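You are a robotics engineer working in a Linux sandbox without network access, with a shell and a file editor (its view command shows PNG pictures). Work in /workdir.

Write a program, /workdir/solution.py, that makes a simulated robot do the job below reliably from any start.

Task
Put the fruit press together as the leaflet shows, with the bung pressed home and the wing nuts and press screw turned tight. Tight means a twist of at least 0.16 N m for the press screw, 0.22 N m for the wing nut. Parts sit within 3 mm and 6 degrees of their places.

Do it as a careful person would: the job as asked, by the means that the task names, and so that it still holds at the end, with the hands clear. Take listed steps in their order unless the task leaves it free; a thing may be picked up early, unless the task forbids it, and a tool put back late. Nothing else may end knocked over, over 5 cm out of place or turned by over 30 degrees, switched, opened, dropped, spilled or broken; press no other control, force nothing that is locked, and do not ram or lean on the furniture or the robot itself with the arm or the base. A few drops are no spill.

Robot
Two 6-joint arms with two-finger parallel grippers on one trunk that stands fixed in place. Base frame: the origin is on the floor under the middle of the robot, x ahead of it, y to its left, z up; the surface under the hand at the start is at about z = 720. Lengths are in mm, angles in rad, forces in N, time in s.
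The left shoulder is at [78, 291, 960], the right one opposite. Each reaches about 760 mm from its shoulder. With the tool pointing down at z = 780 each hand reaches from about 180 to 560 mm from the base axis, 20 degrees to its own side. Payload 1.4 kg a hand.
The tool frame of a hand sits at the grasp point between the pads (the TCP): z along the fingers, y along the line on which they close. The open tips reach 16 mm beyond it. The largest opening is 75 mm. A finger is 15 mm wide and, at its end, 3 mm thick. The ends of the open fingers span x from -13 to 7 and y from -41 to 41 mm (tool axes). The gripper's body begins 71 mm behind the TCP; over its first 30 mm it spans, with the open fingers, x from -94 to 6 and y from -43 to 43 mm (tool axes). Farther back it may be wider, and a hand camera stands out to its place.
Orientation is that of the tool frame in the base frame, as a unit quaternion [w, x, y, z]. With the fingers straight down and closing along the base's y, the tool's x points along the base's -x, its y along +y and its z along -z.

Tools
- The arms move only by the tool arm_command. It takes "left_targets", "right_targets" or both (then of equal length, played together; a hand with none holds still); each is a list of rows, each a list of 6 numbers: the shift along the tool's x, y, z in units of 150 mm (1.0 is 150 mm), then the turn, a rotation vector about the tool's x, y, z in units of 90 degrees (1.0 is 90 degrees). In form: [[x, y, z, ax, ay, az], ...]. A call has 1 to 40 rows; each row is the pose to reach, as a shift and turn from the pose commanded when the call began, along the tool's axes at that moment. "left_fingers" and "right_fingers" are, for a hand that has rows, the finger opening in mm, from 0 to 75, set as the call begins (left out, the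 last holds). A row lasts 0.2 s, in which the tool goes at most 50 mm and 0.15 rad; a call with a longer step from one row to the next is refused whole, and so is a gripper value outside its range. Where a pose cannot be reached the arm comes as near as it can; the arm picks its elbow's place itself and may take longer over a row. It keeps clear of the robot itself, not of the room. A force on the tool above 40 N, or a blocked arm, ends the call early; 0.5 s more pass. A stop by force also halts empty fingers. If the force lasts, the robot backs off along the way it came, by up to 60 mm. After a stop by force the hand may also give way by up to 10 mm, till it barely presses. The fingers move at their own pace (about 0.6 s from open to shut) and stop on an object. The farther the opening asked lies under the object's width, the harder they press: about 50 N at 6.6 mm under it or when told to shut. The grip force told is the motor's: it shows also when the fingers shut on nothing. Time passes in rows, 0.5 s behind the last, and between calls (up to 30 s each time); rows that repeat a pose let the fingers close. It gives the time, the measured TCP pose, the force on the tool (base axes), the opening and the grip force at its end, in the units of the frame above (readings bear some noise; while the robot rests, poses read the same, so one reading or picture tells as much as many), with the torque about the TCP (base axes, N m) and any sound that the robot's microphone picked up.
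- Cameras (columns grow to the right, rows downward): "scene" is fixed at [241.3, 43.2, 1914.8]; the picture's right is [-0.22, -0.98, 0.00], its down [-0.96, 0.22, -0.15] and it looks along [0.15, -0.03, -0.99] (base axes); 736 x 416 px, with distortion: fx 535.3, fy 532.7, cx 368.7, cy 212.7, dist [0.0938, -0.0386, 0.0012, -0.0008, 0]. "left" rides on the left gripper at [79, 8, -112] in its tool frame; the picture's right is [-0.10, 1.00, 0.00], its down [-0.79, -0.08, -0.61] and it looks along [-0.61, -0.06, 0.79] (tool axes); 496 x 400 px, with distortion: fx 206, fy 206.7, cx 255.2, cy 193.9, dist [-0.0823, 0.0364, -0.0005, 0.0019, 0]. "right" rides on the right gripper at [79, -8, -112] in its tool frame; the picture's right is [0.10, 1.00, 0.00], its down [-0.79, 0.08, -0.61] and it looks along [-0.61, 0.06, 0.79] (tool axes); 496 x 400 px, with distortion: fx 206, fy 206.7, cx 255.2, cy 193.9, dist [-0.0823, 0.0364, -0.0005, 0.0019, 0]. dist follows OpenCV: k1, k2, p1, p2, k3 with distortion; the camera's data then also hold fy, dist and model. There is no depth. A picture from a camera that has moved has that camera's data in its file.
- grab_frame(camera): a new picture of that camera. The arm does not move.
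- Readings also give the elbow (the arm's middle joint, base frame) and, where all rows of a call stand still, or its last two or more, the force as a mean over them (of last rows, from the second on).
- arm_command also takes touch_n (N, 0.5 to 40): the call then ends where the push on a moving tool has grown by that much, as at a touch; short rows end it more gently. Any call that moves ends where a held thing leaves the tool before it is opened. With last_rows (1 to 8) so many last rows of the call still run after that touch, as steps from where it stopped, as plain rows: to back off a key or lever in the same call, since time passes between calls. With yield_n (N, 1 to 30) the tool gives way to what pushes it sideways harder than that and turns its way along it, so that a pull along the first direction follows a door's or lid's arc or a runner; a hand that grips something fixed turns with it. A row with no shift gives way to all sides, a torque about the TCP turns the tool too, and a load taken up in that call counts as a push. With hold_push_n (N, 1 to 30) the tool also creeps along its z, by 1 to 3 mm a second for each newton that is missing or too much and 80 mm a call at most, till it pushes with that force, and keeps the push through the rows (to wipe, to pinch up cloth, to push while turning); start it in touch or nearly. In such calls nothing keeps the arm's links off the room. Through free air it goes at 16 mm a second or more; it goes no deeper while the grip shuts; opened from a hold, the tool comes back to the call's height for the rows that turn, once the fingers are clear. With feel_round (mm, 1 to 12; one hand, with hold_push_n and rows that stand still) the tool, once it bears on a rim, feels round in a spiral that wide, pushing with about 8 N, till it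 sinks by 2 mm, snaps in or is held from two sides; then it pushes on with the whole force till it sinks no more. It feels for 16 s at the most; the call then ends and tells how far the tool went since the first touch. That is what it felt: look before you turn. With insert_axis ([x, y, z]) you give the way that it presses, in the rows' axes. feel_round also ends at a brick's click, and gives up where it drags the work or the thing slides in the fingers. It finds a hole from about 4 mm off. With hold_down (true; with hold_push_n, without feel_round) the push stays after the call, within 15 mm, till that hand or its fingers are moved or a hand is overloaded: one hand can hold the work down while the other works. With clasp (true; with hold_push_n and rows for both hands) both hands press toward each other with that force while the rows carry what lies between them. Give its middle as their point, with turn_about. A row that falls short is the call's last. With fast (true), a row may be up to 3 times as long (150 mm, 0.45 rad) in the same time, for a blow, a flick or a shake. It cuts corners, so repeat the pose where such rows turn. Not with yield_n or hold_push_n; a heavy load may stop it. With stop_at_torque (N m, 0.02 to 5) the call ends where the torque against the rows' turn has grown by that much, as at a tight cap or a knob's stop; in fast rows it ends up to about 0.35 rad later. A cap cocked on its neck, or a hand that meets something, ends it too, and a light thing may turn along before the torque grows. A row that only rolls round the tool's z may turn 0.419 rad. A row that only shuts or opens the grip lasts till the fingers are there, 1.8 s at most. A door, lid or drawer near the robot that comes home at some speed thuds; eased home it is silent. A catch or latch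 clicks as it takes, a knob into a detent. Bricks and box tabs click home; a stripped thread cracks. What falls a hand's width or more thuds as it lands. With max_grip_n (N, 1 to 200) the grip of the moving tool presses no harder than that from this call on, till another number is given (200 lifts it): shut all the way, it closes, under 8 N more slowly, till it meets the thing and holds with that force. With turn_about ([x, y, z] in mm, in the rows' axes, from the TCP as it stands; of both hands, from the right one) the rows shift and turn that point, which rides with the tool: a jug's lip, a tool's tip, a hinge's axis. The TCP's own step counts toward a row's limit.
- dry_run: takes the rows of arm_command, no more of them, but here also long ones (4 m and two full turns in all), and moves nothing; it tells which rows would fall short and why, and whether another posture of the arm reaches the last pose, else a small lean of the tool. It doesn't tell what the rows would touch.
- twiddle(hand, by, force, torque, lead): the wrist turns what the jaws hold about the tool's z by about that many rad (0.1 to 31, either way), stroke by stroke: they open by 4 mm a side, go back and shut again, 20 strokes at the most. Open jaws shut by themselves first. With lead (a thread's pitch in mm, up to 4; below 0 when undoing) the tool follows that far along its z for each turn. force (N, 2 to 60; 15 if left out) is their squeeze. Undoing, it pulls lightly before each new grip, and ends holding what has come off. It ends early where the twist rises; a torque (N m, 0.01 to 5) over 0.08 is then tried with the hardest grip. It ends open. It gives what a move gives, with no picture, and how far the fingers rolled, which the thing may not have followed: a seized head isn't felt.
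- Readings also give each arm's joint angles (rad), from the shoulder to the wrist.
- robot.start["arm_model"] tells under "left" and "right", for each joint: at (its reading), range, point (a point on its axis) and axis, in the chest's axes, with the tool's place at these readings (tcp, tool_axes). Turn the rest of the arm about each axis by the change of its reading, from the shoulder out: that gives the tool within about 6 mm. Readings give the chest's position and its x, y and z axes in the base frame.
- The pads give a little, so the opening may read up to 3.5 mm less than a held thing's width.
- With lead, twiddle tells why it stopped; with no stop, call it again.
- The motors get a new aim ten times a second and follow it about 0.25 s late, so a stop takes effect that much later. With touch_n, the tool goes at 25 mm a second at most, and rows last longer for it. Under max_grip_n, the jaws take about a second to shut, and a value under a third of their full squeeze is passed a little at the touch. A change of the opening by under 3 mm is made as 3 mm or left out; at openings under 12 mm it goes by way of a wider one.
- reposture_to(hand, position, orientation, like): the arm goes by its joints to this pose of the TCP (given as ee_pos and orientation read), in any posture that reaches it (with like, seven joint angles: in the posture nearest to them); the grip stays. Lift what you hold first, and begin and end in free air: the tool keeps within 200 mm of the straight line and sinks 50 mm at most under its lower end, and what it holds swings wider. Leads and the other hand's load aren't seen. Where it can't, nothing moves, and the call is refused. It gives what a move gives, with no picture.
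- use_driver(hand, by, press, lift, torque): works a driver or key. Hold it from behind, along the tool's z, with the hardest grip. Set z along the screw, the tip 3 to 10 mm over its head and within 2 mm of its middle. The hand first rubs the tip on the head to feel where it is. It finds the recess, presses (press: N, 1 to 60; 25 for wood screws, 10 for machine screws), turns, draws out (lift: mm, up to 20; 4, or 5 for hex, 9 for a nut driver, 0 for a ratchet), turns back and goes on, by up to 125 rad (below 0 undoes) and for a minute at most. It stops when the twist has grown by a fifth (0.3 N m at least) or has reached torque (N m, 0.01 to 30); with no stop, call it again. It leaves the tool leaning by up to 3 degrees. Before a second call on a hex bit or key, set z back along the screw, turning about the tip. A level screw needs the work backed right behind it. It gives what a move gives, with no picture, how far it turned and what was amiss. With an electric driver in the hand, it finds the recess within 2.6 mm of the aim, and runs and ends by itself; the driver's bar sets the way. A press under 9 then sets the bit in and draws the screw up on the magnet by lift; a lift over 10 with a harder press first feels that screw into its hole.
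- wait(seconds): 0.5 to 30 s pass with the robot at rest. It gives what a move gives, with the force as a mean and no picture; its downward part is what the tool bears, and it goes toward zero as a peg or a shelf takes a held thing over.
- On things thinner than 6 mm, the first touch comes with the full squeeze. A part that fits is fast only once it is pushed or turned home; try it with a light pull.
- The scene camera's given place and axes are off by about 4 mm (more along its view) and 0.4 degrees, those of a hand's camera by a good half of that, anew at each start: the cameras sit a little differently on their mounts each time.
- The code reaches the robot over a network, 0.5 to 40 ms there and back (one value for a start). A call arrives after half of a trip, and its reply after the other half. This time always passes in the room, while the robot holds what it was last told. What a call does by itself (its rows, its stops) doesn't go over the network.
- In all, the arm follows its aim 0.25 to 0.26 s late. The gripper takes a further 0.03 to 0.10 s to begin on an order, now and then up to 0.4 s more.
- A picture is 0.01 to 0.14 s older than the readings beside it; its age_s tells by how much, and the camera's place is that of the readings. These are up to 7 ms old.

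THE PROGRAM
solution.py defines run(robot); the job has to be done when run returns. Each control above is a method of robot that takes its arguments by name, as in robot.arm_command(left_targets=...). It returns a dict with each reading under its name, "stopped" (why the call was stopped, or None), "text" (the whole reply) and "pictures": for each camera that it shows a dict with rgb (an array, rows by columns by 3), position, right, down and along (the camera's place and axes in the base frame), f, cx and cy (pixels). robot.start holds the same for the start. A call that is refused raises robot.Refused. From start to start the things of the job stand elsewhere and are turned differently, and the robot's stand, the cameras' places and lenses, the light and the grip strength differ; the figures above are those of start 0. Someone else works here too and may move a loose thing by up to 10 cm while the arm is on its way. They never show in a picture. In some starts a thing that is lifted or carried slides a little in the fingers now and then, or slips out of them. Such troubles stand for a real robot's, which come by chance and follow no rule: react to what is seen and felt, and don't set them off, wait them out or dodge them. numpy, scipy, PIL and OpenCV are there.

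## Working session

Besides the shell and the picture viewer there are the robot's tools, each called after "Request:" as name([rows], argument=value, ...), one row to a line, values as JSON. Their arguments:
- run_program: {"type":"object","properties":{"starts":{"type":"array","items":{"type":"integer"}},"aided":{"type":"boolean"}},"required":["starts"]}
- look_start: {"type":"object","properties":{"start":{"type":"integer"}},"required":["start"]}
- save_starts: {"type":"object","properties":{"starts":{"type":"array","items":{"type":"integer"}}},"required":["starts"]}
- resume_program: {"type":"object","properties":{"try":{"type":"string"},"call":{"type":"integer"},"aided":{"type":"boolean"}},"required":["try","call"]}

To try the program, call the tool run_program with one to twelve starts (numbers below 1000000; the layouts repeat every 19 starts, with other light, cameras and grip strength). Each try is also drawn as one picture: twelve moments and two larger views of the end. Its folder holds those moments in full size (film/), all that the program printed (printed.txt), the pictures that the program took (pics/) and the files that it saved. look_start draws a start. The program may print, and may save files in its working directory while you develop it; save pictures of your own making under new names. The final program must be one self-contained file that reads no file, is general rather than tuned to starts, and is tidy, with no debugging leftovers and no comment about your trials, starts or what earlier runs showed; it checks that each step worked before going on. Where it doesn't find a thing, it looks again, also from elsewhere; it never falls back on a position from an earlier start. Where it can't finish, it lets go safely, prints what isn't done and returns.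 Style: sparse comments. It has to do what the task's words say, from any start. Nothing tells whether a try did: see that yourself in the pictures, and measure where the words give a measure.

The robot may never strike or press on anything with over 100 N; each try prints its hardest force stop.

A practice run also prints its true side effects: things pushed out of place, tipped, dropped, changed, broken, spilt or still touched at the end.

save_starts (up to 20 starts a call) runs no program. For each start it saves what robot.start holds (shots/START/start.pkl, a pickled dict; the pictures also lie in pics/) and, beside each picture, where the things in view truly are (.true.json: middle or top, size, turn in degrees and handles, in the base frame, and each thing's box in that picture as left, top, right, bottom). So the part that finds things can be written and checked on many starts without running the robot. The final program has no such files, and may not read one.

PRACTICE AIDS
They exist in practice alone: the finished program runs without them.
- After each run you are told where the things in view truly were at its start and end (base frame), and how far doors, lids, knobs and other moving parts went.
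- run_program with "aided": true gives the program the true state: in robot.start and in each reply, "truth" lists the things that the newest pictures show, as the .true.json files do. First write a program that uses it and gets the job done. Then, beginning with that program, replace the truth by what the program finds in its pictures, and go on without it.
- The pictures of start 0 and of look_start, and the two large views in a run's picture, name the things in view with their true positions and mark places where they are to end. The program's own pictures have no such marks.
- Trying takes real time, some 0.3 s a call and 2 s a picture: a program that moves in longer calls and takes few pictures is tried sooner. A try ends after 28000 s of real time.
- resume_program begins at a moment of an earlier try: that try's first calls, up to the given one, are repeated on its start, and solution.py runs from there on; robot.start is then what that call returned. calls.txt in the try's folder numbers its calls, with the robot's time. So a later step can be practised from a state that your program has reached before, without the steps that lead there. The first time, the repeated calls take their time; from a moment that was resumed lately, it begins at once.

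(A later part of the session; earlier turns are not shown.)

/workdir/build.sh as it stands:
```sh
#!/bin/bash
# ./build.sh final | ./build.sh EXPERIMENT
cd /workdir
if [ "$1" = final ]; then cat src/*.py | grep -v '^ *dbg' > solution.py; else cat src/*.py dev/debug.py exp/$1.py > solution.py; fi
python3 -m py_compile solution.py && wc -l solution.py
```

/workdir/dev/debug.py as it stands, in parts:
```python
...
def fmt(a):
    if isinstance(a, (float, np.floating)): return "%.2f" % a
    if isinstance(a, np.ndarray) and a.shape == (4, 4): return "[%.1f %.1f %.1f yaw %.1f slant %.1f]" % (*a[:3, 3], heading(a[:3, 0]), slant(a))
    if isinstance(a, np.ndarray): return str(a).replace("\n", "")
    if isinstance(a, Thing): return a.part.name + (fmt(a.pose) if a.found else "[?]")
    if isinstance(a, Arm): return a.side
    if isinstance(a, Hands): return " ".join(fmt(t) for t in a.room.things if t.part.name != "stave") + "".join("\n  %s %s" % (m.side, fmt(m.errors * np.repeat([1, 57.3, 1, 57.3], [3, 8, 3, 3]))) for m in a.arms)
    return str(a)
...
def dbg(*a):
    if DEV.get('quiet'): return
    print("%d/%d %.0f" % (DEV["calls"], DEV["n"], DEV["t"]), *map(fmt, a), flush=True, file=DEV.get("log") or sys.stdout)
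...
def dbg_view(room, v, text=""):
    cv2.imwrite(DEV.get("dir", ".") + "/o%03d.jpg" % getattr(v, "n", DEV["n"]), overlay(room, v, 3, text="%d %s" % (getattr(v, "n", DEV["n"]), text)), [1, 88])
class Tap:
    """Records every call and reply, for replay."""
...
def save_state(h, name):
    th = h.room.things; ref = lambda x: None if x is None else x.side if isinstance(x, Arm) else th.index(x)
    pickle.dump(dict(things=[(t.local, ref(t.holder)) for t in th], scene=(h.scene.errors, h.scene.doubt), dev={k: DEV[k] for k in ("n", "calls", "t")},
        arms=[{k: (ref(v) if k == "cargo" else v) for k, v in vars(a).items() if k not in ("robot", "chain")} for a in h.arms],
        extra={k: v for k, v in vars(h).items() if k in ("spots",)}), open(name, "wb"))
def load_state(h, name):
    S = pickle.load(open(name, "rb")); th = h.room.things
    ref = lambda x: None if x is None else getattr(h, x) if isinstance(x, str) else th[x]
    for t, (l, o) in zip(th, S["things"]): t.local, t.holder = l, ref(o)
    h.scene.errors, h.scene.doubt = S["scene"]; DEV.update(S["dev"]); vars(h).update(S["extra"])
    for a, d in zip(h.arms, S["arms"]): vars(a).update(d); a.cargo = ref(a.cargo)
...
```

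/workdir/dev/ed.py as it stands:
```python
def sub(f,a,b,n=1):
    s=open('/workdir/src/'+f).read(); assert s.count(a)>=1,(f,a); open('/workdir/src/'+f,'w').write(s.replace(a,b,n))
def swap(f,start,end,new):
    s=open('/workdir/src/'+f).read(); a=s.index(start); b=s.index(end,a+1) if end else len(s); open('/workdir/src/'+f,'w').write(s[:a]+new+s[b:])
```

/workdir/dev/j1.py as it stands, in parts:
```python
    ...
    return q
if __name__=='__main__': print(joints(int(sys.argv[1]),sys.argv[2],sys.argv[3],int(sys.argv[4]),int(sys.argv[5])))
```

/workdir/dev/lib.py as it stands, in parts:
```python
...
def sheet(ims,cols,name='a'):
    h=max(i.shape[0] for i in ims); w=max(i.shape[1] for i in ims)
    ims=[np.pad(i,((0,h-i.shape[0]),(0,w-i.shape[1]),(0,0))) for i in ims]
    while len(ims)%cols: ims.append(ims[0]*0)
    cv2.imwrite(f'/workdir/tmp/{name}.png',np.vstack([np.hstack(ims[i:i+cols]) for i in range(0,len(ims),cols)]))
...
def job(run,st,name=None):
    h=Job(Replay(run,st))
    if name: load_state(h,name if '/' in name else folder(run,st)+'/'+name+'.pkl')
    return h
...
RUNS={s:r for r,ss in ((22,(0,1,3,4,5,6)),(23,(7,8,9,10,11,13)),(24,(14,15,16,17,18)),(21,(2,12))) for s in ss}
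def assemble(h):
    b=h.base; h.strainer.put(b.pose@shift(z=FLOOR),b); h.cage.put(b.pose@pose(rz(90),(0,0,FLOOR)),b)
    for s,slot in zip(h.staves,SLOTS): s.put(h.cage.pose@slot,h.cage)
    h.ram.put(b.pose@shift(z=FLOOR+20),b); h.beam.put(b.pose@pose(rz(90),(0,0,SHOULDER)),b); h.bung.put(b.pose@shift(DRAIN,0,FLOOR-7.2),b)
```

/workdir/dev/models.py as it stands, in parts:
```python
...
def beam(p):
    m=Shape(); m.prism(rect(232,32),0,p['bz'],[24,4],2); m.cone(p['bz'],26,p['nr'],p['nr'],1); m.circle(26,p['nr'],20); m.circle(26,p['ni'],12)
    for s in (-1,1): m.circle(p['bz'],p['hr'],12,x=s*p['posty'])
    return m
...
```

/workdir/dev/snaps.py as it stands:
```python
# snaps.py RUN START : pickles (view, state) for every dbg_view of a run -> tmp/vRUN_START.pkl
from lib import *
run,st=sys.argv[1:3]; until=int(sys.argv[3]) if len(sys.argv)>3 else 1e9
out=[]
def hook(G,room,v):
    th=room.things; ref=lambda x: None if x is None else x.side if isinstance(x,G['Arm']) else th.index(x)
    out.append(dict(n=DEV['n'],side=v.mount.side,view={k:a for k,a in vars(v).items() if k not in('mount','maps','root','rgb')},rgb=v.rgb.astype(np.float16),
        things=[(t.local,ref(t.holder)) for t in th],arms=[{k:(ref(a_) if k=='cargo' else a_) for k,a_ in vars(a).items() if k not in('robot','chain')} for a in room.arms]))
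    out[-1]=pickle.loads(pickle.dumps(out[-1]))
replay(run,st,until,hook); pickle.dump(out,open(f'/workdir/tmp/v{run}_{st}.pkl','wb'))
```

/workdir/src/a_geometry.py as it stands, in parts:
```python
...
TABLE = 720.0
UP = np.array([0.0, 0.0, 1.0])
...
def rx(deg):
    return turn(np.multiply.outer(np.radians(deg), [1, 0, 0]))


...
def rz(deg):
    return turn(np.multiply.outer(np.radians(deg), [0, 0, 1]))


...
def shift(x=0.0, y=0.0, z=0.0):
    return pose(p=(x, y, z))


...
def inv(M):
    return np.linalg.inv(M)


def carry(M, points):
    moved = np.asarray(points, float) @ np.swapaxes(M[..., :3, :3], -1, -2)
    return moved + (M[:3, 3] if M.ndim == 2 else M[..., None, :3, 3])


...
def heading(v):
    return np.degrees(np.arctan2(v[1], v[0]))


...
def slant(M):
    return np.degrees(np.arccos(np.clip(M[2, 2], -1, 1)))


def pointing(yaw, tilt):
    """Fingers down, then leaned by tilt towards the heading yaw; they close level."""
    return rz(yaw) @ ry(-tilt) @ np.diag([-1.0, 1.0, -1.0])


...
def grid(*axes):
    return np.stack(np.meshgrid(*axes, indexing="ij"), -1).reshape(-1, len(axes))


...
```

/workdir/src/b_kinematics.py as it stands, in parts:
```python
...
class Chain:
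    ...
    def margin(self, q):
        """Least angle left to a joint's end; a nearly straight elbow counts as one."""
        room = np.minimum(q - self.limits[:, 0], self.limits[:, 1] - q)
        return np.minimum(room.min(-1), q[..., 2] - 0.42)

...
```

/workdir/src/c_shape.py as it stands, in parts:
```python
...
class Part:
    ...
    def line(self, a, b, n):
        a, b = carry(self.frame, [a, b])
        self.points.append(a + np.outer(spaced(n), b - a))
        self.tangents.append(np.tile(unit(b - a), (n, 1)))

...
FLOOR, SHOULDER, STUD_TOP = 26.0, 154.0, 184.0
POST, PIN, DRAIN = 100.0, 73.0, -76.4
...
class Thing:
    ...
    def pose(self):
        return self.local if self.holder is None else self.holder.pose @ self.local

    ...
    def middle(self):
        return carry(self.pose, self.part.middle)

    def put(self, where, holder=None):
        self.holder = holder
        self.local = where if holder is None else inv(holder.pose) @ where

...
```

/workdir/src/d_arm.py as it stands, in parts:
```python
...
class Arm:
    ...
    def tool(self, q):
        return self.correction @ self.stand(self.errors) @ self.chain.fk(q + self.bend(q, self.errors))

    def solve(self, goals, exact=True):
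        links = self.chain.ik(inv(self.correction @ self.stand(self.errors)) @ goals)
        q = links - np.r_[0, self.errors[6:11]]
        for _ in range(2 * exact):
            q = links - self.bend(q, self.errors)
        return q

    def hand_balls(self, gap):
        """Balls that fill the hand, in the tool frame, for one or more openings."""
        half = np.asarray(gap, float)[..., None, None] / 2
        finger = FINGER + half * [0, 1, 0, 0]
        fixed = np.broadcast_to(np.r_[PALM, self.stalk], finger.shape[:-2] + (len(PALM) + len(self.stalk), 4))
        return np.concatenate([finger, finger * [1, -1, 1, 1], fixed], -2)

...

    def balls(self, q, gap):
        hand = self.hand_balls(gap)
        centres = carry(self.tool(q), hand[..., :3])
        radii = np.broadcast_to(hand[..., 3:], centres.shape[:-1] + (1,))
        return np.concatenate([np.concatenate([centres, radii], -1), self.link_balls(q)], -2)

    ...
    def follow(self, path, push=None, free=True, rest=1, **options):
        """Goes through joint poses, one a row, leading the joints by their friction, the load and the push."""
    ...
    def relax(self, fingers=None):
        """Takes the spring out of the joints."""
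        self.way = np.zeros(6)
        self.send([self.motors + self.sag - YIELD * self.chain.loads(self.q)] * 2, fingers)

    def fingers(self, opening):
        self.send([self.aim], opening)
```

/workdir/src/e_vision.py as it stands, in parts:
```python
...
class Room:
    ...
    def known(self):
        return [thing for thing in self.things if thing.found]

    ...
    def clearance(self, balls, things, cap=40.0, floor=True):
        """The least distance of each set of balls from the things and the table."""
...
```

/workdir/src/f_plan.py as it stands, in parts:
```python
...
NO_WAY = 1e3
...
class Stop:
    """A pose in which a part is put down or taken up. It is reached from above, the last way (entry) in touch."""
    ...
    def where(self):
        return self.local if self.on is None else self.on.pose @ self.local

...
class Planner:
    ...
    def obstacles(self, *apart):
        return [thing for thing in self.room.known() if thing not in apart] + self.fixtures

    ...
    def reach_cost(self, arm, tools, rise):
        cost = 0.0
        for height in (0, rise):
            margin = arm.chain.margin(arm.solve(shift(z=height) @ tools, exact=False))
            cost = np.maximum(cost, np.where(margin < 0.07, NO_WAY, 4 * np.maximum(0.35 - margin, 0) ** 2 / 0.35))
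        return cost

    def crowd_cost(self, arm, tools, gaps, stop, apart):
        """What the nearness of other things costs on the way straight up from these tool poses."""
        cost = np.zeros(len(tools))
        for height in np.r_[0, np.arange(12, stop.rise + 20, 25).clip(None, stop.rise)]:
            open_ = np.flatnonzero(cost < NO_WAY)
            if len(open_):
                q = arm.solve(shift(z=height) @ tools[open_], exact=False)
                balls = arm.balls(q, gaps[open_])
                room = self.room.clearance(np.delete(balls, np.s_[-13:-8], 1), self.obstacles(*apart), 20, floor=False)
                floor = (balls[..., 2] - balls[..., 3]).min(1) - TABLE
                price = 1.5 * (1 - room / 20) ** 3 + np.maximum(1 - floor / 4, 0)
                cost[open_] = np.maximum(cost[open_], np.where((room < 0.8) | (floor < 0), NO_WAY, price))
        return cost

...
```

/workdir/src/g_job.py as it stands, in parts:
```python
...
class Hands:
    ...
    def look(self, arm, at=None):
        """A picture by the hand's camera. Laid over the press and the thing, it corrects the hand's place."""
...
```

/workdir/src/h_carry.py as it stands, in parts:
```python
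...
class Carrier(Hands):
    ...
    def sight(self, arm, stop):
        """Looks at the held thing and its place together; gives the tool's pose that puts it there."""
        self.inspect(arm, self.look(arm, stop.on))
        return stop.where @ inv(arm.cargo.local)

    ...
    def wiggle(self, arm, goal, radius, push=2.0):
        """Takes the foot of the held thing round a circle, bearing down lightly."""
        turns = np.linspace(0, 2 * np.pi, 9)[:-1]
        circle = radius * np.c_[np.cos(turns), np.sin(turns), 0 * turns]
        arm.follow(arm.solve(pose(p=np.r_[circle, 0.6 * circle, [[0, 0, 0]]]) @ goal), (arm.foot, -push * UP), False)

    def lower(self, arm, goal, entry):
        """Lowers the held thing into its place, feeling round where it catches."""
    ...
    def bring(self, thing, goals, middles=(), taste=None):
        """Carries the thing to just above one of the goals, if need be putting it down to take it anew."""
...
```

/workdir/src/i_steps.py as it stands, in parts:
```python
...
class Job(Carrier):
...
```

```bash
cd /workdir; cat >> dev/lib.py <<'E'
def topview(h,x=(250,780),y=(-480,330),sc=.55,text='',extra=()):
    im=np.full((int((x[1]-x[0])*sc),int((y[1]-y[0])*sc),3),235,np.uint8)
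    f=lambda P: np.int32(np.c_[(y[1]-P[:,1])*sc,(x[1]-P[:,0])*sc]*8)
    col=dict(steel=(170,170,170),cream=(255,60,60),brown=(60,90,130),wood=(90,170,220),red=(40,40,200),brass=(0,160,0),black=(0,0,0))
    S=[(carry(t.pose,s),t) for t in h.room.known() for s in t.part.solids]
    for P,t in sorted(S,key=lambda a:a[0][:,2].max()+1000*(a[1].part.size<30)):
        c=col[t.part.colour] if t is not h.leaflet else (200,220,220)
        if t is h.base and P[:,2].max()<TABLE+18: c=(120,120,200)
        if t is h.base and P[:,2].max()>TABLE+36: c=(70,70,70)
        if t is h.base and 18<P[:,2].max()-TABLE<27: cv2.polylines(im,[cv2.convexHull(f(P))],True,c,1,cv2.LINE_AA,3); continue
        cv2.fillConvexPoly(im,cv2.convexHull(f(P)),c,cv2.LINE_AA,3)
    for P,c in extra: cv2.polylines(im,[f(np.array(P))],False,c,1,cv2.LINE_AA,3)
    cv2.putText(im,str(text),(3,16),0,.6,(0,0,0),2); return im
E
cat > dev/t2.py <<'E'
from lib import *
sheet([topview(job(RUNS[st],st,'survey' if st!=17 else 'strainer'),text=st,y=(-470,260),sc=.54) for st in (0,3,4,5,8,9,11,12,13,14,17,18,1,2,16,7)],4)
E
cd dev; python3 t2.py
```

```text
(no output)
```

View /workdir/tmp/a.png

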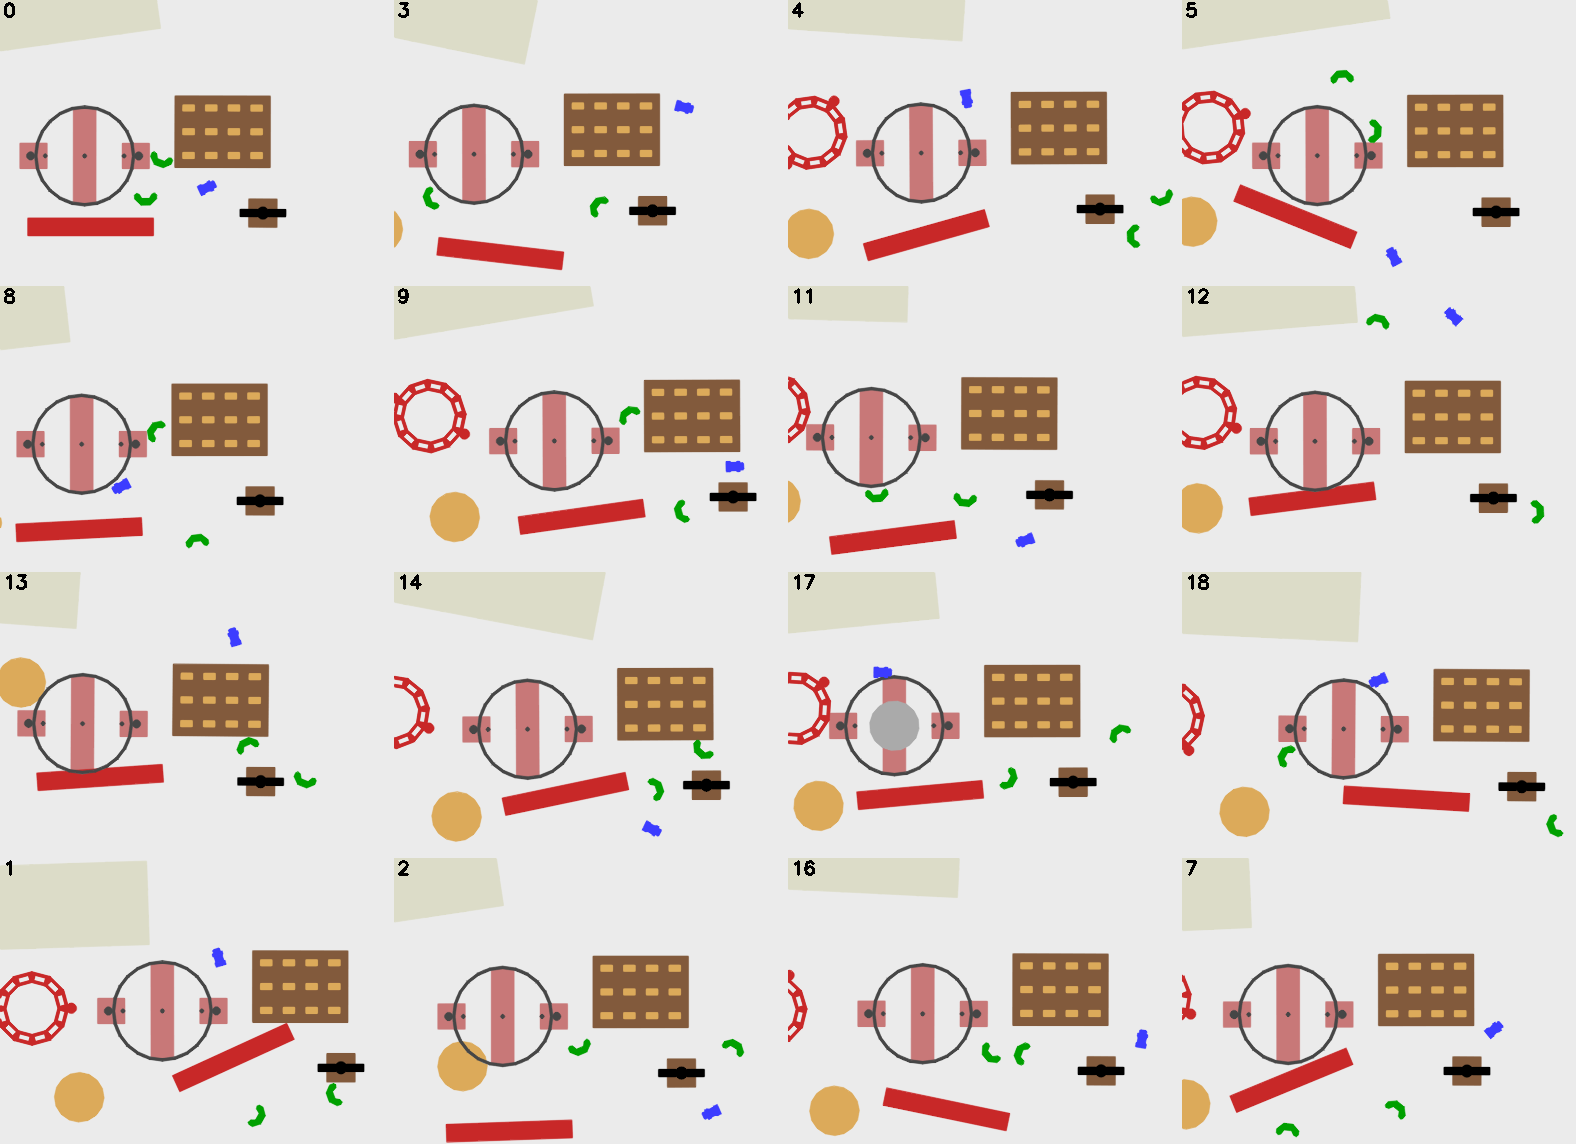

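```bash
cd /workdir; cat > dev/p6.py <<'E'
from lib import *
def rough(part,leans):
    R=part.rests[-1][0][:3,:3]; corners=np.vstack(part.solids)@R.T; out=[]
    for spin in rz(np.arange(0,360,10)):
        lo,hi=(corners@spin).min(0),(corners@spin).max(0)
        for lean in leans:
            for tilt in range(-30,60,5):
                out.append((pose(R.T@spin)@pose(p=(lo+hi)/2)@pose(rx(lean)@pointing(0,tilt))@shift(-2,0,-11.5),hi[1]-lo[1],lean,tilt))
    return out
def feas(h,t,leans,spare=12):
    P=h.planner; G=rough(t.part,leans); tools=t.pose@np.array([g[0] for g in G]); w=np.array([g[1] for g in G]); res=[]
    # lift so that the lower fingertip clears the table
    tips=np.array([[x,y,16] for x in(8,-5) for y in (-1,1)],float)
    for i in range(len(G)):
        low=carry(tools[i],tips*[1,(w[i]+spare)/2+2,1])[:,2].min(); tools[i,2,3]+=max(0,TABLE+1.5-low)
    st=Stop(t.pose)
    for arm in h.arms:
        c=P.reach_cost(arm,tools,st.rise); ok=np.flatnonzero(c<NO_WAY)
        if len(ok):
            c[ok]+=P.crowd_cost(arm,tools[ok],w[ok]+spare,st,[t])
        k=c.argmin(); res.append('%s r%d n%d'%(arm.side[0],len(ok),(c<NO_WAY).sum())+(' %.1f l%d t%d hd%.0f'%(c[k],G[k][2],G[k][3],heading(np.cross(tools[k,:3,1],UP))) if c[k]<NO_WAY else ''))
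    return ' | '.join(res)
CASES=[(0,'n1'),(4,'b'),(5,'n0'),(5,'n1'),(8,'n0'),(9,'b'),(9,'n0'),(12,'b'),(12,'n1'),(13,'b'),(14,'b'),(14,'n1'),(17,'b'),(18,'b'),(18,'n1')]
if __name__=='__main__':
  for st,w in CASES[int(sys.argv[1])::2]:
    for stage in (0,1):
        h=job(RUNS[st],st,'survey' if st!=17 else 'strainer'); t=h.bung if w=='b' else h.nuts[int(w[1])]
        if stage: keep=h.bung.pose; assemble(h); h.beam.local=None; h.bung.put(keep)
        print(st,w,stage,'level:',feas(h,t,[0]),' LEAN:',feas(h,t,[-25,-12,12,25]),flush=True)
E
cd dev; time (python3 p6.py 0 > ../tmp/p5a.txt 2>&1 & python3 p6.py 1 > ../tmp/p5b.txt 2>&1; wait); cat ../tmp/p5a.txt ../tmp/p5b.txt | sort -n
```

```text
0 n1 0 level: l r135 n0 | r r206 n0  LEAN: l r703 n0 | r r805 n0
0 n1 1 level: l r135 n0 | r r206 n0  LEAN: l r703 n0 | r r805 n0
4 b 0 level: l r24 n0 | r r60 n0  LEAN: l r154 n0 | r r421 n0
4 b 1 level: l r24 n0 | r r60 n0  LEAN: l r154 n0 | r r421 n0
5 n0 0 level: l r13 n0 | r r34 n0  LEAN: l r83 n0 | r r215 n0
5 n0 1 level: l r13 n0 | r r34 n0  LEAN: l r83 n0 | r r215 n0
5 n1 0 level: l r36 n0 | r r184 n0  LEAN: l r276 n0 | r r775 n0
5 n1 1 level: l r36 n0 | r r184 n0  LEAN: l r276 n0 | r r775 n0
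8 n0 0 level: l r90 n0 | r r116 n0  LEAN: l r558 n0 | r r665 n0
8 n0 1 level: l r90 n0 | r r116 n0  LEAN: l r558 n0 | r r665 n0
9 b 0 level: l r0 n0 | r r367 n0  LEAN: l r0 n0 | r r1241 n0
9 b 1 level: l r0 n0 | r r367 n16 0.9 l0 t10 hd11  LEAN: l r0 n0 | r r1241 n0
9 n0 0 level: l r12 n0 | r r257 n0  LEAN: l r72 n0 | r r857 n0
9 n0 1 level: l r12 n0 | r r257 n0  LEAN: l r72 n0 | r r857 n0
12 b 0 level: l r0 n0 | r r12 n0  LEAN: l r0 n0 | r r80 n0
12 b 1 level: l r0 n0 | r r12 n0  LEAN: l r0 n0 | r r80 n0
12 n1 0 level: l r0 n0 | r r6 n0  LEAN: l r0 n0 | r r50 n0
12 n1 1 level: l r0 n0 | r r6 n0  LEAN: l r0 n0 | r r50 n0
13 b 0 level: l r0 n0 | r r58 n0  LEAN: l r0 n0 | r r404 n0
13 b 1 level: l r0 n0 | r r58 n0  LEAN: l r0 n0 | r r404 n0
14 b 0 level: l r78 n0 | r r394 n274 0.3 l0 t0 hd14  LEAN: l r500 n0 | r r1462 n640 0.8 l-12 t45 hd94
14 b 1 level: l r78 n0 | r r394 n274 0.3 l0 t0 hd14  LEAN: l r500 n0 | r r1462 n640 0.8 l-12 t45 hd94
14 n1 0 level: l r0 n0 | r r345 n0  LEAN: l r0 n0 | r r1114 n0
14 n1 1 level: l r0 n0 | r r345 n4 1.9 l0 t20 hd9  LEAN: l r0 n0 | r r1114 n0
17 b 0 level: l r80 n0 | r r21 n0  LEAN: l r518 n0 | r r128 n0
17 b 1 level: l r80 n0 | r r21 n0  LEAN: l r518 n0 | r r128 n0
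18 b 0 level: l r18 n0 | r r131 n0  LEAN: l r107 n0 | r r691 n0
18 b 1 level: l r18 n0 | r r131 n0  LEAN: l r107 n0 | r r691 n0
18 n1 0 level: l r327 n0 | r r177 n0  LEAN: l r1015 n0 | r r782 n0
18 n1 1 level: l r327 n0 | r r177 n0  LEAN: l r1015 n0 | r r782 n0
real	0m9.507s
user	0m15.487s
sys	0m0.315s
```

```bash
cd /workdir; cat > dev/p7.py <<'E'
from p6 import *
H,T,Ln=grid(np.arange(-180,180,10.),np.arange(-30,71,5.),np.arange(-60,61,10.)).T
RR=rz(H)@rx(Ln)@pointing(0,T)
def touch(h,t,p,ext=0):
    P=h.planner; tools=pose(RR,p)@shift(-1.5,0,-15-ext); res=[]; st=Stop(t.pose); st.entry=0
    for arm in h.arms:
        c=P.reach_cost(arm,tools,100); ok=np.flatnonzero(c<NO_WAY)
        if len(ok): c[ok]+=P.crowd_cost(arm,tools[ok],np.zeros(len(ok)),st,[t])
        k=c.argmin(); res.append('%s r%d n%d'%(arm.side[0],len(ok),(c<NO_WAY).sum())+(' %.1f l%d t%d hd%.0f'%(c[k],Ln[k],T[k],H[k]) if c[k]<NO_WAY else ''))
    return ' | '.join(res)
if __name__=='__main__':
  for st,w in CASES[int(sys.argv[1])::2]:
    for stage in (0,1):
        h=job(RUNS[st],st,'survey' if st!=17 else 'strainer'); t=h.bung if w=='b' else h.nuts[int(w[1])]
        if stage: keep=h.bung.pose; assemble(h); h.beam.local=None; h.bung.put(keep)
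        p=np.r_[t.middle[:2],TABLE+6]
        print(st,w,stage,'tip:',touch(h,t,p),'   +75:',touch(h,t,p,75),flush=True)
E
cd dev; time (python3 p7.py 0 > ../tmp/p5a.txt 2>&1 & python3 p7.py 1 > ../tmp/p5b.txt 2>&1; wait); cat ../tmp/p5a.txt ../tmp/p5b.txt | sort -n
```

```text
0 n1 0 tip: l r2939 n29 1.2 l20 t0 hd-130 | r r3209 n39 1.0 l-20 t0 hd130    +75: l r2617 n1633 0.0 l10 t-30 hd-150 | r r2756 n1554 0.0 l30 t5 hd-60
0 n1 1 tip: l r2939 n14 1.1 l0 t-5 hd-150 | r r3209 n70 1.0 l-20 t0 hd130    +75: l r2617 n1132 0.0 l10 t-30 hd-150 | r r2756 n1857 0.0 l10 t-30 hd-80
4 b 0 tip: l r1657 n0 | r r2322 n0    +75: l r1811 n459 0.0 l0 t40 hd-40 | r r2236 n263 0.0 l20 t20 hd-10
4 b 1 tip: l r1657 n0 | r r2322 n0    +75: l r1811 n2 1.5 l-50 t-25 hd40 | r r2236 n581 0.0 l10 t-30 hd-90
5 n0 0 tip: l r1311 n0 | r r1813 n0    +75: l r1600 n400 0.0 l40 t0 hd-130 | r r1914 n325 0.0 l30 t0 hd-70
5 n0 1 tip: l r1311 n0 | r r1813 n0    +75: l r1600 n61 0.0 l-20 t60 hd-60 | r r1914 n424 0.0 l20 t-30 hd-90
5 n1 0 tip: l r1929 n0 | r r3131 n14 1.0 l10 t10 hd10    +75: l r1983 n828 0.0 l40 t20 hd-130 | r r2710 n906 0.0 l10 t60 hd20
5 n1 1 tip: l r1929 n0 | r r3131 n84 0.9 l20 t0 hd-20    +75: l r1983 n223 0.0 l40 t50 hd-20 | r r2710 n1241 0.0 l0 t-30 hd-90
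8 n0 0 tip: l r2609 n1 2.2 l30 t0 hd-120 | r r2826 n1 1.8 l-30 t0 hd130    +75: l r2413 n1170 0.0 l20 t-30 hd-140 | r r2568 n1065 0.0 l40 t15 hd-60
8 n0 1 tip: l r2609 n1 2.7 l10 t-5 hd-130 | r r2826 n20 1.4 l10 t10 hd-30    +75: l r2413 n741 0.0 l20 t-30 hd-140 | r r2568 n1469 0.0 l10 t-30 hd-80
9 b 0 tip: l r0 n0 | r r3824 n194 0.7 l-10 t-5 hd-100    +75: l r623 n266 0.0 l60 t0 hd-160 | r r3080 n1280 0.0 l0 t-30 hd-110
9 b 1 tip: l r0 n0 | r r3824 n518 0.5 l-10 t0 hd-100    +75: l r623 n302 0.0 l60 t0 hd-160 | r r3080 n1381 0.0 l0 t-30 hd-110
9 n0 0 tip: l r1265 n0 | r r3315 n16 1.0 l-10 t10 hd10    +75: l r1570 n386 0.0 l60 t-5 hd-100 | r r2812 n731 0.0 l50 t-5 hd-90
9 n0 1 tip: l r1265 n0 | r r3315 n92 0.7 l0 t10 hd0    +75: l r1570 n180 0.0 l60 t-5 hd-100 | r r2812 n1346 0.0 l0 t-30 hd-100
12 b 0 tip: l r0 n0 | r r1289 n0    +75: l r0 n0 | r r1582 n170 0.0 l40 t60 hd30
12 b 1 tip: l r0 n0 | r r1289 n0    +75: l r0 n0 | r r1582 n1008 0.0 l40 t-30 hd-100
12 n1 0 tip: l r0 n0 | r r1078 n0    +75: l r634 n108 0.0 l50 t25 hd-110 | r r1439 n216 0.0 l40 t35 hd-70
12 n1 1 tip: l r0 n0 | r r1078 n0    +75: l r634 n17 0.4 l20 t55 hd-60 | r r1439 n537 0.0 l40 t-30 hd-90
13 b 0 tip: l r0 n0 | r r2263 n0    +75: l r769 n7 0.7 l-60 t-30 hd60 | r r2193 n378 0.0 l30 t-30 hd-80
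13 b 1 tip: l r0 n0 | r r2263 n29 0.9 l20 t0 hd-80    +75: l r769 n188 0.0 l50 t5 hd-130 | r r2193 n1527 0.0 l20 t-30 hd-90
14 b 0 tip: l r2479 n64 0.8 l20 t0 hd-140 | r r3964 n1836 0.1 l0 t0 hd120    +75: l r2346 n1071 0.0 l20 t-10 hd-170 | r r2782 n1777 0.0 l-10 t-30 hd-110
14 b 1 tip: l r2479 n64 0.8 l20 t0 hd-140 | r r3964 n1864 0.1 l0 t0 hd120    +75: l r2346 n1051 0.0 l20 t-10 hd-170 | r r2782 n1777 0.0 l-10 t-30 hd-110
14 n1 0 tip: l r430 n0 | r r3698 n100 1.0 l0 t-15 hd-90    +75: l r1076 n455 0.0 l50 t-5 hd-160 | r r2963 n1334 0.0 l-10 t-30 hd-120
14 n1 1 tip: l r430 n0 | r r3698 n414 0.7 l0 t0 hd90    +75: l r1076 n518 0.0 l50 t-5 hd-160 | r r2963 n1369 0.0 l-10 t-30 hd-120
17 b 0 tip: l r2514 n0 | r r1581 n0    +75: l r2345 n600 0.0 l20 t-10 hd-120 | r r1751 n402 0.0 l30 t35 hd-40
17 b 1 tip: l r2514 n0 | r r1581 n0    +75: l r2345 n308 0.0 l10 t60 hd-90 | r r1751 n78 0.1 l-30 t60 hd110
18 b 0 tip: l r1448 n0 | r r2844 n42 1.0 l20 t0 hd-40    +75: l r1695 n508 0.0 l40 t-10 hd-140 | r r2544 n607 0.0 l10 t45 hd-50
18 b 1 tip: l r1448 n0 | r r2844 n24 0.9 l40 t0 hd-10    +75: l r1695 n3 0.9 l-50 t40 hd-40 | r r2544 n583 0.0 l10 t-30 hd-90
18 n1 0 tip: l r3638 n286 0.5 l10 t0 hd-140 | r r3089 n117 0.6 l-10 t0 hd130    +75: l r2930 n2013 0.0 l-10 t-30 hd-150 | r r2680 n1771 0.0 l10 t-25 hd-60
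18 n1 1 tip: l r3638 n303 0.5 l10 t0 hd-140 | r r3089 n116 0.7 l-20 t0 hd90    +75: l r2930 n2503 0.0 l-10 t-30 hd-150 | r r2680 n1407 0.0 l50 t20 hd-40
real	1m5.912s
user	1m40.750s
sys	0m1.926s
```

```bash
cd /workdir; cat > dev/t3.py <<'E'
from p7 import *
from collections import Counter
for st,w in ((4,'b'),(5,'n0'),(12,'n1'),(17,'b')):
    h=job(RUNS[st],st,'survey' if st!=17 else 'strainer'); t=h.bung if w=='b' else h.nuts[int(w[1])]
    keep=h.bung.pose; assemble(h); h.beam.local=None; h.bung.put(keep)
    p=np.r_[t.middle[:2],TABLE+6]; P=h.planner; arm=h.right
    tools=pose(RR,p)@shift(-1.5,0,-15); ok=np.flatnonzero(P.reach_cost(arm,tools,100)<NO_WAY)
    B=np.delete(arm.balls(arm.solve(tools[ok]),np.zeros(len(ok))),np.s_[-13:-8],1)
    c=h.room.clearance(B,P.obstacles(t),20); 
    print(st,p,'leaflet',fmt(h.leaflet))
    for k in np.argsort(-c)[:4]:
        d=[(round(float(h.room.clearance(B[k],[o],20,False)),1),o.part.name) for o in P.obstacles(t)]
        j=h.room.clearance(B[k][:,None],P.obstacles(t),20).argmin()
        print('  ',round(c[k],1),'hd',H[ok[k]],'t',T[ok[k]],'l',Ln[ok[k]],sorted(d)[:2],'ball',carry(inv(tools[ok[k]]),B[k][j,:3]).round(),B[k][j,3])
E
cd dev; python3 t3.py
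```

```text
4 [597.84 -70.08 726.  ] leaflet leaflet[722.3 151.3 720.0 yaw -4.0 slant 0.0]
   4.1 hd -30.0 t 0.0 l 40.0 [(7.0, 'base'), (9.0, 'rack')] ball [-5. -1. 14.] 1.4125
   3.8 hd -90.0 t -10.0 l 10.0 [(9.0, 'rack'), (12.0, 'stave')] ball [-5. -1. 14.] 1.4125
   3.7 hd -20.0 t 5.0 l 40.0 [(10.0, 'rack'), (16.0, 'base')] ball [ 7. -1. 14.] 1.4125
   3.7 hd -30.0 t 5.0 l 40.0 [(7.0, 'base'), (11.0, 'rack')] ball [ 7. -1. 14.] 1.4125
5 [638.71 -35.51 726.  ] leaflet leaflet[718.3 87.0 720.0 yaw 8.4 slant 0.0]
   3.6 hd -20.0 t 0.0 l 60.0 [(14.0, 'base'), (18.0, 'rack')] ball [ 7. -1. 14.] 1.4125
   3.5 hd -90.0 t -10.0 l 20.0 [(18.0, 'stave'), (20.0, 'base')] ball [-5. -1. 15.] 1.4125
   3.4 hd -90.0 t 5.0 l 30.0 [(3.0, 'stave'), (4.0, 'basket cage')] ball [  32.   -8. -122.] 8.0
   3.2 hd -90.0 t 0.0 l 30.0 [(3.0, 'stave'), (3.0, 'stave')] ball [  48.   -8. -122.] 8.0
12 [ 715.73 -102.71  726.  ] leaflet leaflet[698.8 148.9 720.0 yaw 4.7 slant 0.0]
   4.1 hd 130.0 t 0.0 l -40.0 [(20.0, 'base'), (20.0, 'basket cage')] ball [-5.  1. 14.] 1.4125
   4.1 hd 120.0 t 0.0 l -40.0 [(20.0, 'base'), (20.0, 'basket cage')] ball [-5.  1. 14.] 1.4125
   4.1 hd 110.0 t 0.0 l -40.0 [(14.0, 'base'), (20.0, 'basket cage')] ball [-5.  1. 14.] 1.4125
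   4.1 hd -100.0 t 0.0 l 40.0 [(14.0, 'rack'), (20.0, 'base')] ball [-5. -1. 14.] 1.4125
17 [595.05  85.39 726.  ] leaflet leaflet[676.8 193.5 720.0 yaw 5.6 slant 0.0]
   -7.0 hd -30.0 t 0.0 l 40.0 [(-6.0, 'base'), (-4.0, 'stave')] ball [  3.   5. -15.] 5.125
   -7.0 hd -20.0 t 10.0 l 40.0 [(-7.0, 'basket cage'), (-5.0, 'base')] ball [  88.   -8. -122.] 17.0
   -7.2 hd 20.0 t 30.0 l 50.0 [(-7.0, 'base'), (0.0, 'basket cage')] ball [ -1.  -9. -35.] 9.0
   -7.8 hd -30.0 t 5.0 l 40.0 [(-7.0, 'basket cage'), (-6.0, 'base')] ball [ -5. -11. -74.] 15.0
```

```bash
cd /workdir; cat > /tmp/e.py <<'E'
from ed import *
sub('d_arm.py','''    def balls(self, q, gap):
        hand = self.hand_balls(gap)
        centres = carry(self.tool(q), hand[..., :3])''','''    def balls(self, q, gap, tools=None):
        hand = self.hand_balls(gap)
        centres = carry(self.tool(q) if tools is None else tools, hand[..., :3])''')
sub('f_plan.py','''                q = arm.solve(shift(z=height) @ tools[open_], exact=False)
                balls = arm.balls(q, gaps[open_])
''','''                lifted = shift(z=height) @ tools[open_]
                balls = arm.balls(arm.solve(lifted, exact=False), gaps[open_], lifted)
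''')
E
PYTHONPATH=dev python3 /tmp/e.py; cd dev; sed -i "s/,'   +75:',touch(h,t,p,75)//" p7.py
(python3 p6.py 0 > ../tmp/p5a.txt 2>&1 & python3 p6.py 1 > ../tmp/p5b.txt 2>&1; wait); cat ../tmp/p5a.txt ../tmp/p5b.txt | sort -n | sed -E 's/ r[0-9]+ / /g'
(python3 p7.py 0 > ../tmp/p5a.txt 2>&1 & python3 p7.py 1 > ../tmp/p5b.txt 2>&1; wait); cat ../tmp/p5a.txt ../tmp/p5b.txt | sort -n | sed -E 's/ r[0-9]+ / /g'
```

```text
0 n1 0 level: l n0 | r n0  LEAN: l n22 0.9 l25 t10 hd-111 | r n16 1.4 l-25 t45 hd59
0 n1 1 level: l n0 | r n3 1.4 l0 t40 hd99  LEAN: l n26 0.9 l25 t5 hd-81 | r n63 0.8 l-25 t40 hd99
4 b 0 level: l n0 | r n7 1.2 l0 t30 hd30  LEAN: l n5 1.5 l12 t40 hd-50 | r n29 0.5 l25 t25 hd0
4 b 1 level: l n0 | r n13 0.7 l0 t40 hd60  LEAN: l n0 | r n47 0.5 l25 t35 hd20
5 n0 0 level: l n0 | r n3 0.8 l0 t40 hd44  LEAN: l n5 1.0 l-25 t40 hd4 | r n69 0.4 l-25 t45 hd94
5 n0 1 level: l n0 | r n4 0.8 l0 t40 hd44  LEAN: l n0 | r n39 0.5 l-25 t55 hd94
5 n1 0 level: l n0 | r n0  LEAN: l n0 | r n2 1.6 l12 t10 hd-4
5 n1 1 level: l n0 | r n0  LEAN: l n0 | r n26 1.3 l25 t15 hd-4
8 n0 0 level: l n0 | r n0  LEAN: l n0 | r n0
8 n0 1 level: l n0 | r n1 1.7 l0 t40 hd96  LEAN: l n2 1.7 l25 t0 hd-104 | r n7 1.1 l-12 t40 hd86
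9 b 0 level: l n0 | r n0  LEAN: l n0 | r n28 1.1 l25 t5 hd-29
9 b 1 level: l n0 | r n20 0.3 l0 t10 hd11  LEAN: l n0 | r n132 0.5 l25 t15 hd1
9 n0 0 level: l n0 | r n0  LEAN: l n0 | r n2 1.8 l-12 t15 hd-4
9 n0 1 level: l n0 | r n1 1.8 l0 t40 hd96  LEAN: l n0 | r n5 1.5 l-25 t45 hd76
12 b 0 level: l n0 | r n0  LEAN: l n0 | r n19 0.4 l-25 t45 hd54
12 b 1 level: l n0 | r n0  LEAN: l n0 | r n28 0.4 l-25 t45 hd54
12 n1 0 level: l n0 | r n0  LEAN: l n0 | r n19 0.5 l25 t50 hd-3
12 n1 1 level: l n0 | r n0  LEAN: l n0 | r n21 0.5 l-25 t55 hd67
13 b 0 level: l n0 | r n0  LEAN: l n0 | r n8 0.7 l25 t40 hd26
13 b 1 level: l n0 | r n30 0.3 l0 t35 hd-4  LEAN: l n0 | r n227 0.4 l12 t40 hd36
14 b 0 level: l n59 0.3 l0 t30 hd-86 | r n298 0.0 l0 t-5 hd64  LEAN: l n443 0.4 l-12 t45 hd-56 | r n1112 0.4 l-12 t45 hd-56
14 b 1 level: l n64 0.3 l0 t30 hd-86 | r n308 0.0 l0 t-5 hd64  LEAN: l n464 0.4 l-12 t45 hd-56 | r n1125 0.4 l-12 t45 hd-56
14 n1 0 level: l n0 | r n0  LEAN: l n0 | r n2 1.6 l12 t30 hd19
14 n1 1 level: l n0 | r n9 1.2 l0 t25 hd-1  LEAN: l n0 | r n65 0.8 l25 t25 hd-1
17 b 0 level: l n0 | r n0  LEAN: l n2 1.9 l-25 t15 hd9 | r n0
17 b 1 level: l n0 | r n0  LEAN: l n0 | r n0
18 b 0 level: l n0 | r n1 1.8 l0 t25 hd-38  LEAN: l n0 | r n28 0.7 l12 t10 hd-38
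18 b 1 level: l n0 | r n0  LEAN: l n0 | r n9 1.3 l12 t-10 hd-68
18 n1 0 level: l n7 1.1 l0 t45 hd-19 | r n5 1.1 l0 t45 hd-19  LEAN: l n151 0.7 l25 t20 hd-69 | r n135 0.8 l-25 t-5 hd141
18 n1 1 level: l n13 0.7 l0 t50 hd-29 | r n14 0.7 l0 t50 hd-29  LEAN: l n188 0.6 l25 t45 hd-49 | r n148 0.6 l-25 t-25 hd151
0 n1 0 tip: l n309 0.2 l30 t-5 hd-130 | r n274 0.2 l-40 t0 hd120
0 n1 1 tip: l n298 0.5 l0 t-5 hd-150 | r n522 0.2 l-40 t0 hd120
4 b 0 tip: l n6 1.6 l0 t40 hd-40 | r n58 0.4 l20 t25 hd10
4 b 1 tip: l n0 | r n129 0.3 l40 t5 hd-20
5 n0 0 tip: l n51 1.0 l40 t5 hd-110 | r n224 0.0 l30 t0 hd-70
5 n0 1 tip: l n0 | r n96 0.3 l60 t10 hd-10
5 n1 0 tip: l n0 | r n18 0.1 l10 t10 hd0
5 n1 1 tip: l n0 | r n231 0.0 l20 t5 hd0
8 n0 0 tip: l n17 1.0 l-30 t0 hd10 | r n22 0.9 l-30 t-5 hd140
8 n0 1 tip: l n50 0.9 l20 t35 hd-10 | r n205 0.3 l10 t10 hd-30
9 b 0 tip: l n0 | r n346 0.1 l50 t0 hd-20
9 b 1 tip: l n0 | r n841 0.1 l-10 t0 hd-100
9 n0 0 tip: l n0 | r n29 0.2 l-10 t10 hd10
9 n0 1 tip: l n0 | r n253 0.0 l0 t10 hd-10
12 b 0 tip: l n0 | r n103 0.1 l40 t0 hd-80
12 b 1 tip: l n0 | r n443 0.0 l40 t0 hd-90
12 n1 0 tip: l n0 | r n133 0.0 l-40 t0 hd120
12 n1 1 tip: l n0 | r n300 0.0 l40 t0 hd-90
13 b 0 tip: l n0 | r n68 0.3 l60 t5 hd-20
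13 b 1 tip: l n0 | r n684 0.0 l20 t5 hd-80
14 b 0 tip: l n1142 0.0 l20 t-5 hd-160 | r n2328 0.0 l0 t-10 hd-90
14 b 1 tip: l n1266 0.0 l20 t-5 hd-160 | r n2398 0.0 l0 t-10 hd-90
14 n1 0 tip: l n1 2.1 l-50 t0 hd50 | r n216 0.4 l0 t-15 hd-90
14 n1 1 tip: l n6 1.7 l60 t30 hd-150 | r n701 0.2 l0 t-5 hd90
17 b 0 tip: l n2 1.6 l-40 t-15 hd40 | r n0
17 b 1 tip: l n22 1.1 l-60 t10 hd0 | r n0
18 b 0 tip: l n0 | r n132 0.1 l20 t-5 hd-40
18 b 1 tip: l n0 | r n174 0.1 l40 t5 hd-10
18 n1 0 tip: l n919 0.0 l30 t0 hd-130 | r n549 0.0 l-20 t5 hd80
18 n1 1 tip: l n1473 0.0 l30 t0 hd-130 | r n683 0.0 l-40 t0 hd70
```

```bash
cd /workdir
cat > exp/e3.py <<'E'

def about(point, deg, drop=0.0):
    return pose(p=point - np.multiply.outer(drop, UP)) @ pose(rz(deg)) @ pose(p=-point)
def run(robot):
    h=Job(Tap(robot)); load_state(h,'/workdir/runs/024_start15/beam.pkl'); b=h.base
    nut=h.nuts[1]
    goals=[Stop(pose(rz(y),(0,-POST,STUD_TOP-2)),b,2) for y in range(0,360,15)]
    arm,stop,goal=h.bring(nut,goals)
    axis=stop.where[:3,3]; top=axis[2]+2
    def say(t): dbg(t,carry(arm.pose,arm.foot)-axis-2*UP,'slant',slant(nut.pose),'yaw',heading(nut.pose[:3,0]),arm.force,arm.torque)
    say('hover'); h.sight(arm,stop)
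    arm.line(goal,4,free=False); say('down'); h.sight(arm,stop); say('seen')
    for r in (1.2,2):
        h.wiggle(arm,shift(z=-3)@goal,r,3); say('wiggle')
    h.sight(arm,stop); say('seen'); dbg('SAVE on'); save_state(h,'on.pkl')
    angles=np.arange(0,-181,-5.); path=arm.solve(about(axis,angles)@shift(z=-3)@goal); ok=(arm.chain.margin(path)>0.05)&(h.planner.clearance(arm,path,40)>-99)
    dbg('range',angles[:np.argmin(np.r_[ok,False])][-1])
    n=np.argmin(np.r_[ok,False])
    for i in range(1,n,4):
        arm.follow(path[i:i+4],(arm.foot,-3*UP),False); say('turn')
    h.sight(arm,stop); say('seen')
    arm.relax(); say('relax'); arm.cargo=None; nut.put(nut.pose,b); arm.fingers(52); dbg_view(h.room,h.look(arm,b))
    arm.line(shift(z=40)@arm.pose,8,free=False); dbg_view(h.room,h.look(arm,b)); dbg('SAVE off'); save_state(h,'off.pkl')
E
./build.sh e3; tail -3 runs/024_start15/calls.txt | cut -c1-150
```

```text
2043 solution.py
143 227.2 s arm_command
144 227.2 s grab_frame
145 228.7 s arm_command
```

Request:
resume_program(try="024_start15", call=145)

```text
start 15: the program crashed; ended at 229 s after 0 calls; force stops 0; side effects: none; picture: runs/025_start15/film.png
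truly, at the start (base frame, mm): strainer disc middle [362.0, 477.0, 730.0], turned -93.0 degrees; basket cage middle [527.0, 370.0, 756.0], turned -107.0 degrees; stave middle [496.0, -82.0, 773.0], turned 0.0 degrees; stave middle [496.0, -124.0, 773.0], turned 0.0 degrees; stave middle [496.0, -166.0, 773.0], turned 0.0 degrees; stave middle [496.0, -208.0, 773.0], turned 0.0 degrees; stave middle [540.0, -82.0, 773.0], turned 0.0 degrees; stave middle [540.0, -124.0, 773.0], turned 0.0 degrees; stave middle [540.0, -166.0, 773.0], turned 0.0 degrees; stave middle [540.0, -208.0, 773.0], turned 0.0 degrees; stave middle [584.0, -82.0, 773.0], turned 0.0 degrees; stave middle [584.0, -124.0, 773.0], turned 0.0 degrees; stave middle [584.0, -166.0, 773.0], turned 0.0 degrees; stave middle [584.0, -208.0, 773.0], turned 0.0 degrees; press ram middle [339.0, 316.0, 764.0], turned -107.0 degrees; cross beam middle [349.0, 46.0, 733.0], turned -83.0 degrees
truly, at the end (base frame, mm): strainer disc middle [495.0, 110.0, 756.0], turned -89.0 degrees; basket cage middle [495.0, 111.0, 782.0], turned 90.0 degrees; stave middle [496.0, -82.0, 773.0], turned 0.0 degrees; stave middle [496.0, -124.0, 773.0], turned 0.0 degrees; stave middle [496.0, -166.0, 773.0], turned 0.0 degrees; stave middle [496.0, -208.0, 773.0], turned 0.0 degrees; stave middle [540.0, -82.0, 773.0], turned 0.0 degrees; stave middle [540.0, -124.0, 773.0], turned 0.0 degrees; stave middle [540.0, -166.0, 773.0], turned 0.0 degrees; stave middle [540.0, -208.0, 773.0], turned 0.0 degrees; stave middle [584.0, -82.0, 773.0], turned 0.0 degrees; stave middle [584.0, -124.0, 773.0], turned 0.0 degrees; stave middle [584.0, -166.0, 773.0], turned 0.0 degrees; stave middle [584.0, -208.0, 773.0], turned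 0.0 degrees; press ram middle [496.0, 111.0, 810.0], turned -105.0 degrees; cross beam middle [495.0, 109.0, 887.0], turned -90.0 degrees
Traceback (most recent call last):
  File "solution.py", line 2025, in run
    h=Job(Tap(robot)); load_state(h,'/workdir/runs/024_start15/beam.pkl'); b=h.base
  File "solution.py", line 1455, in __init__
    self.left, self.right = self.arms = [Arm(robot, side) for side in ("left", "right")]
                                         ~~~^^^^^^^^^^^^^
  File "solution.py", line 616, in __init__
    self.lens = inv(self.chain.fk(self.motors)) @ camera_pose(robot.start["pictures"][side])
                                                              ~~~~~~~~~~~~~~~~~~~~~~~^^^^^^
KeyError: 'left'
```

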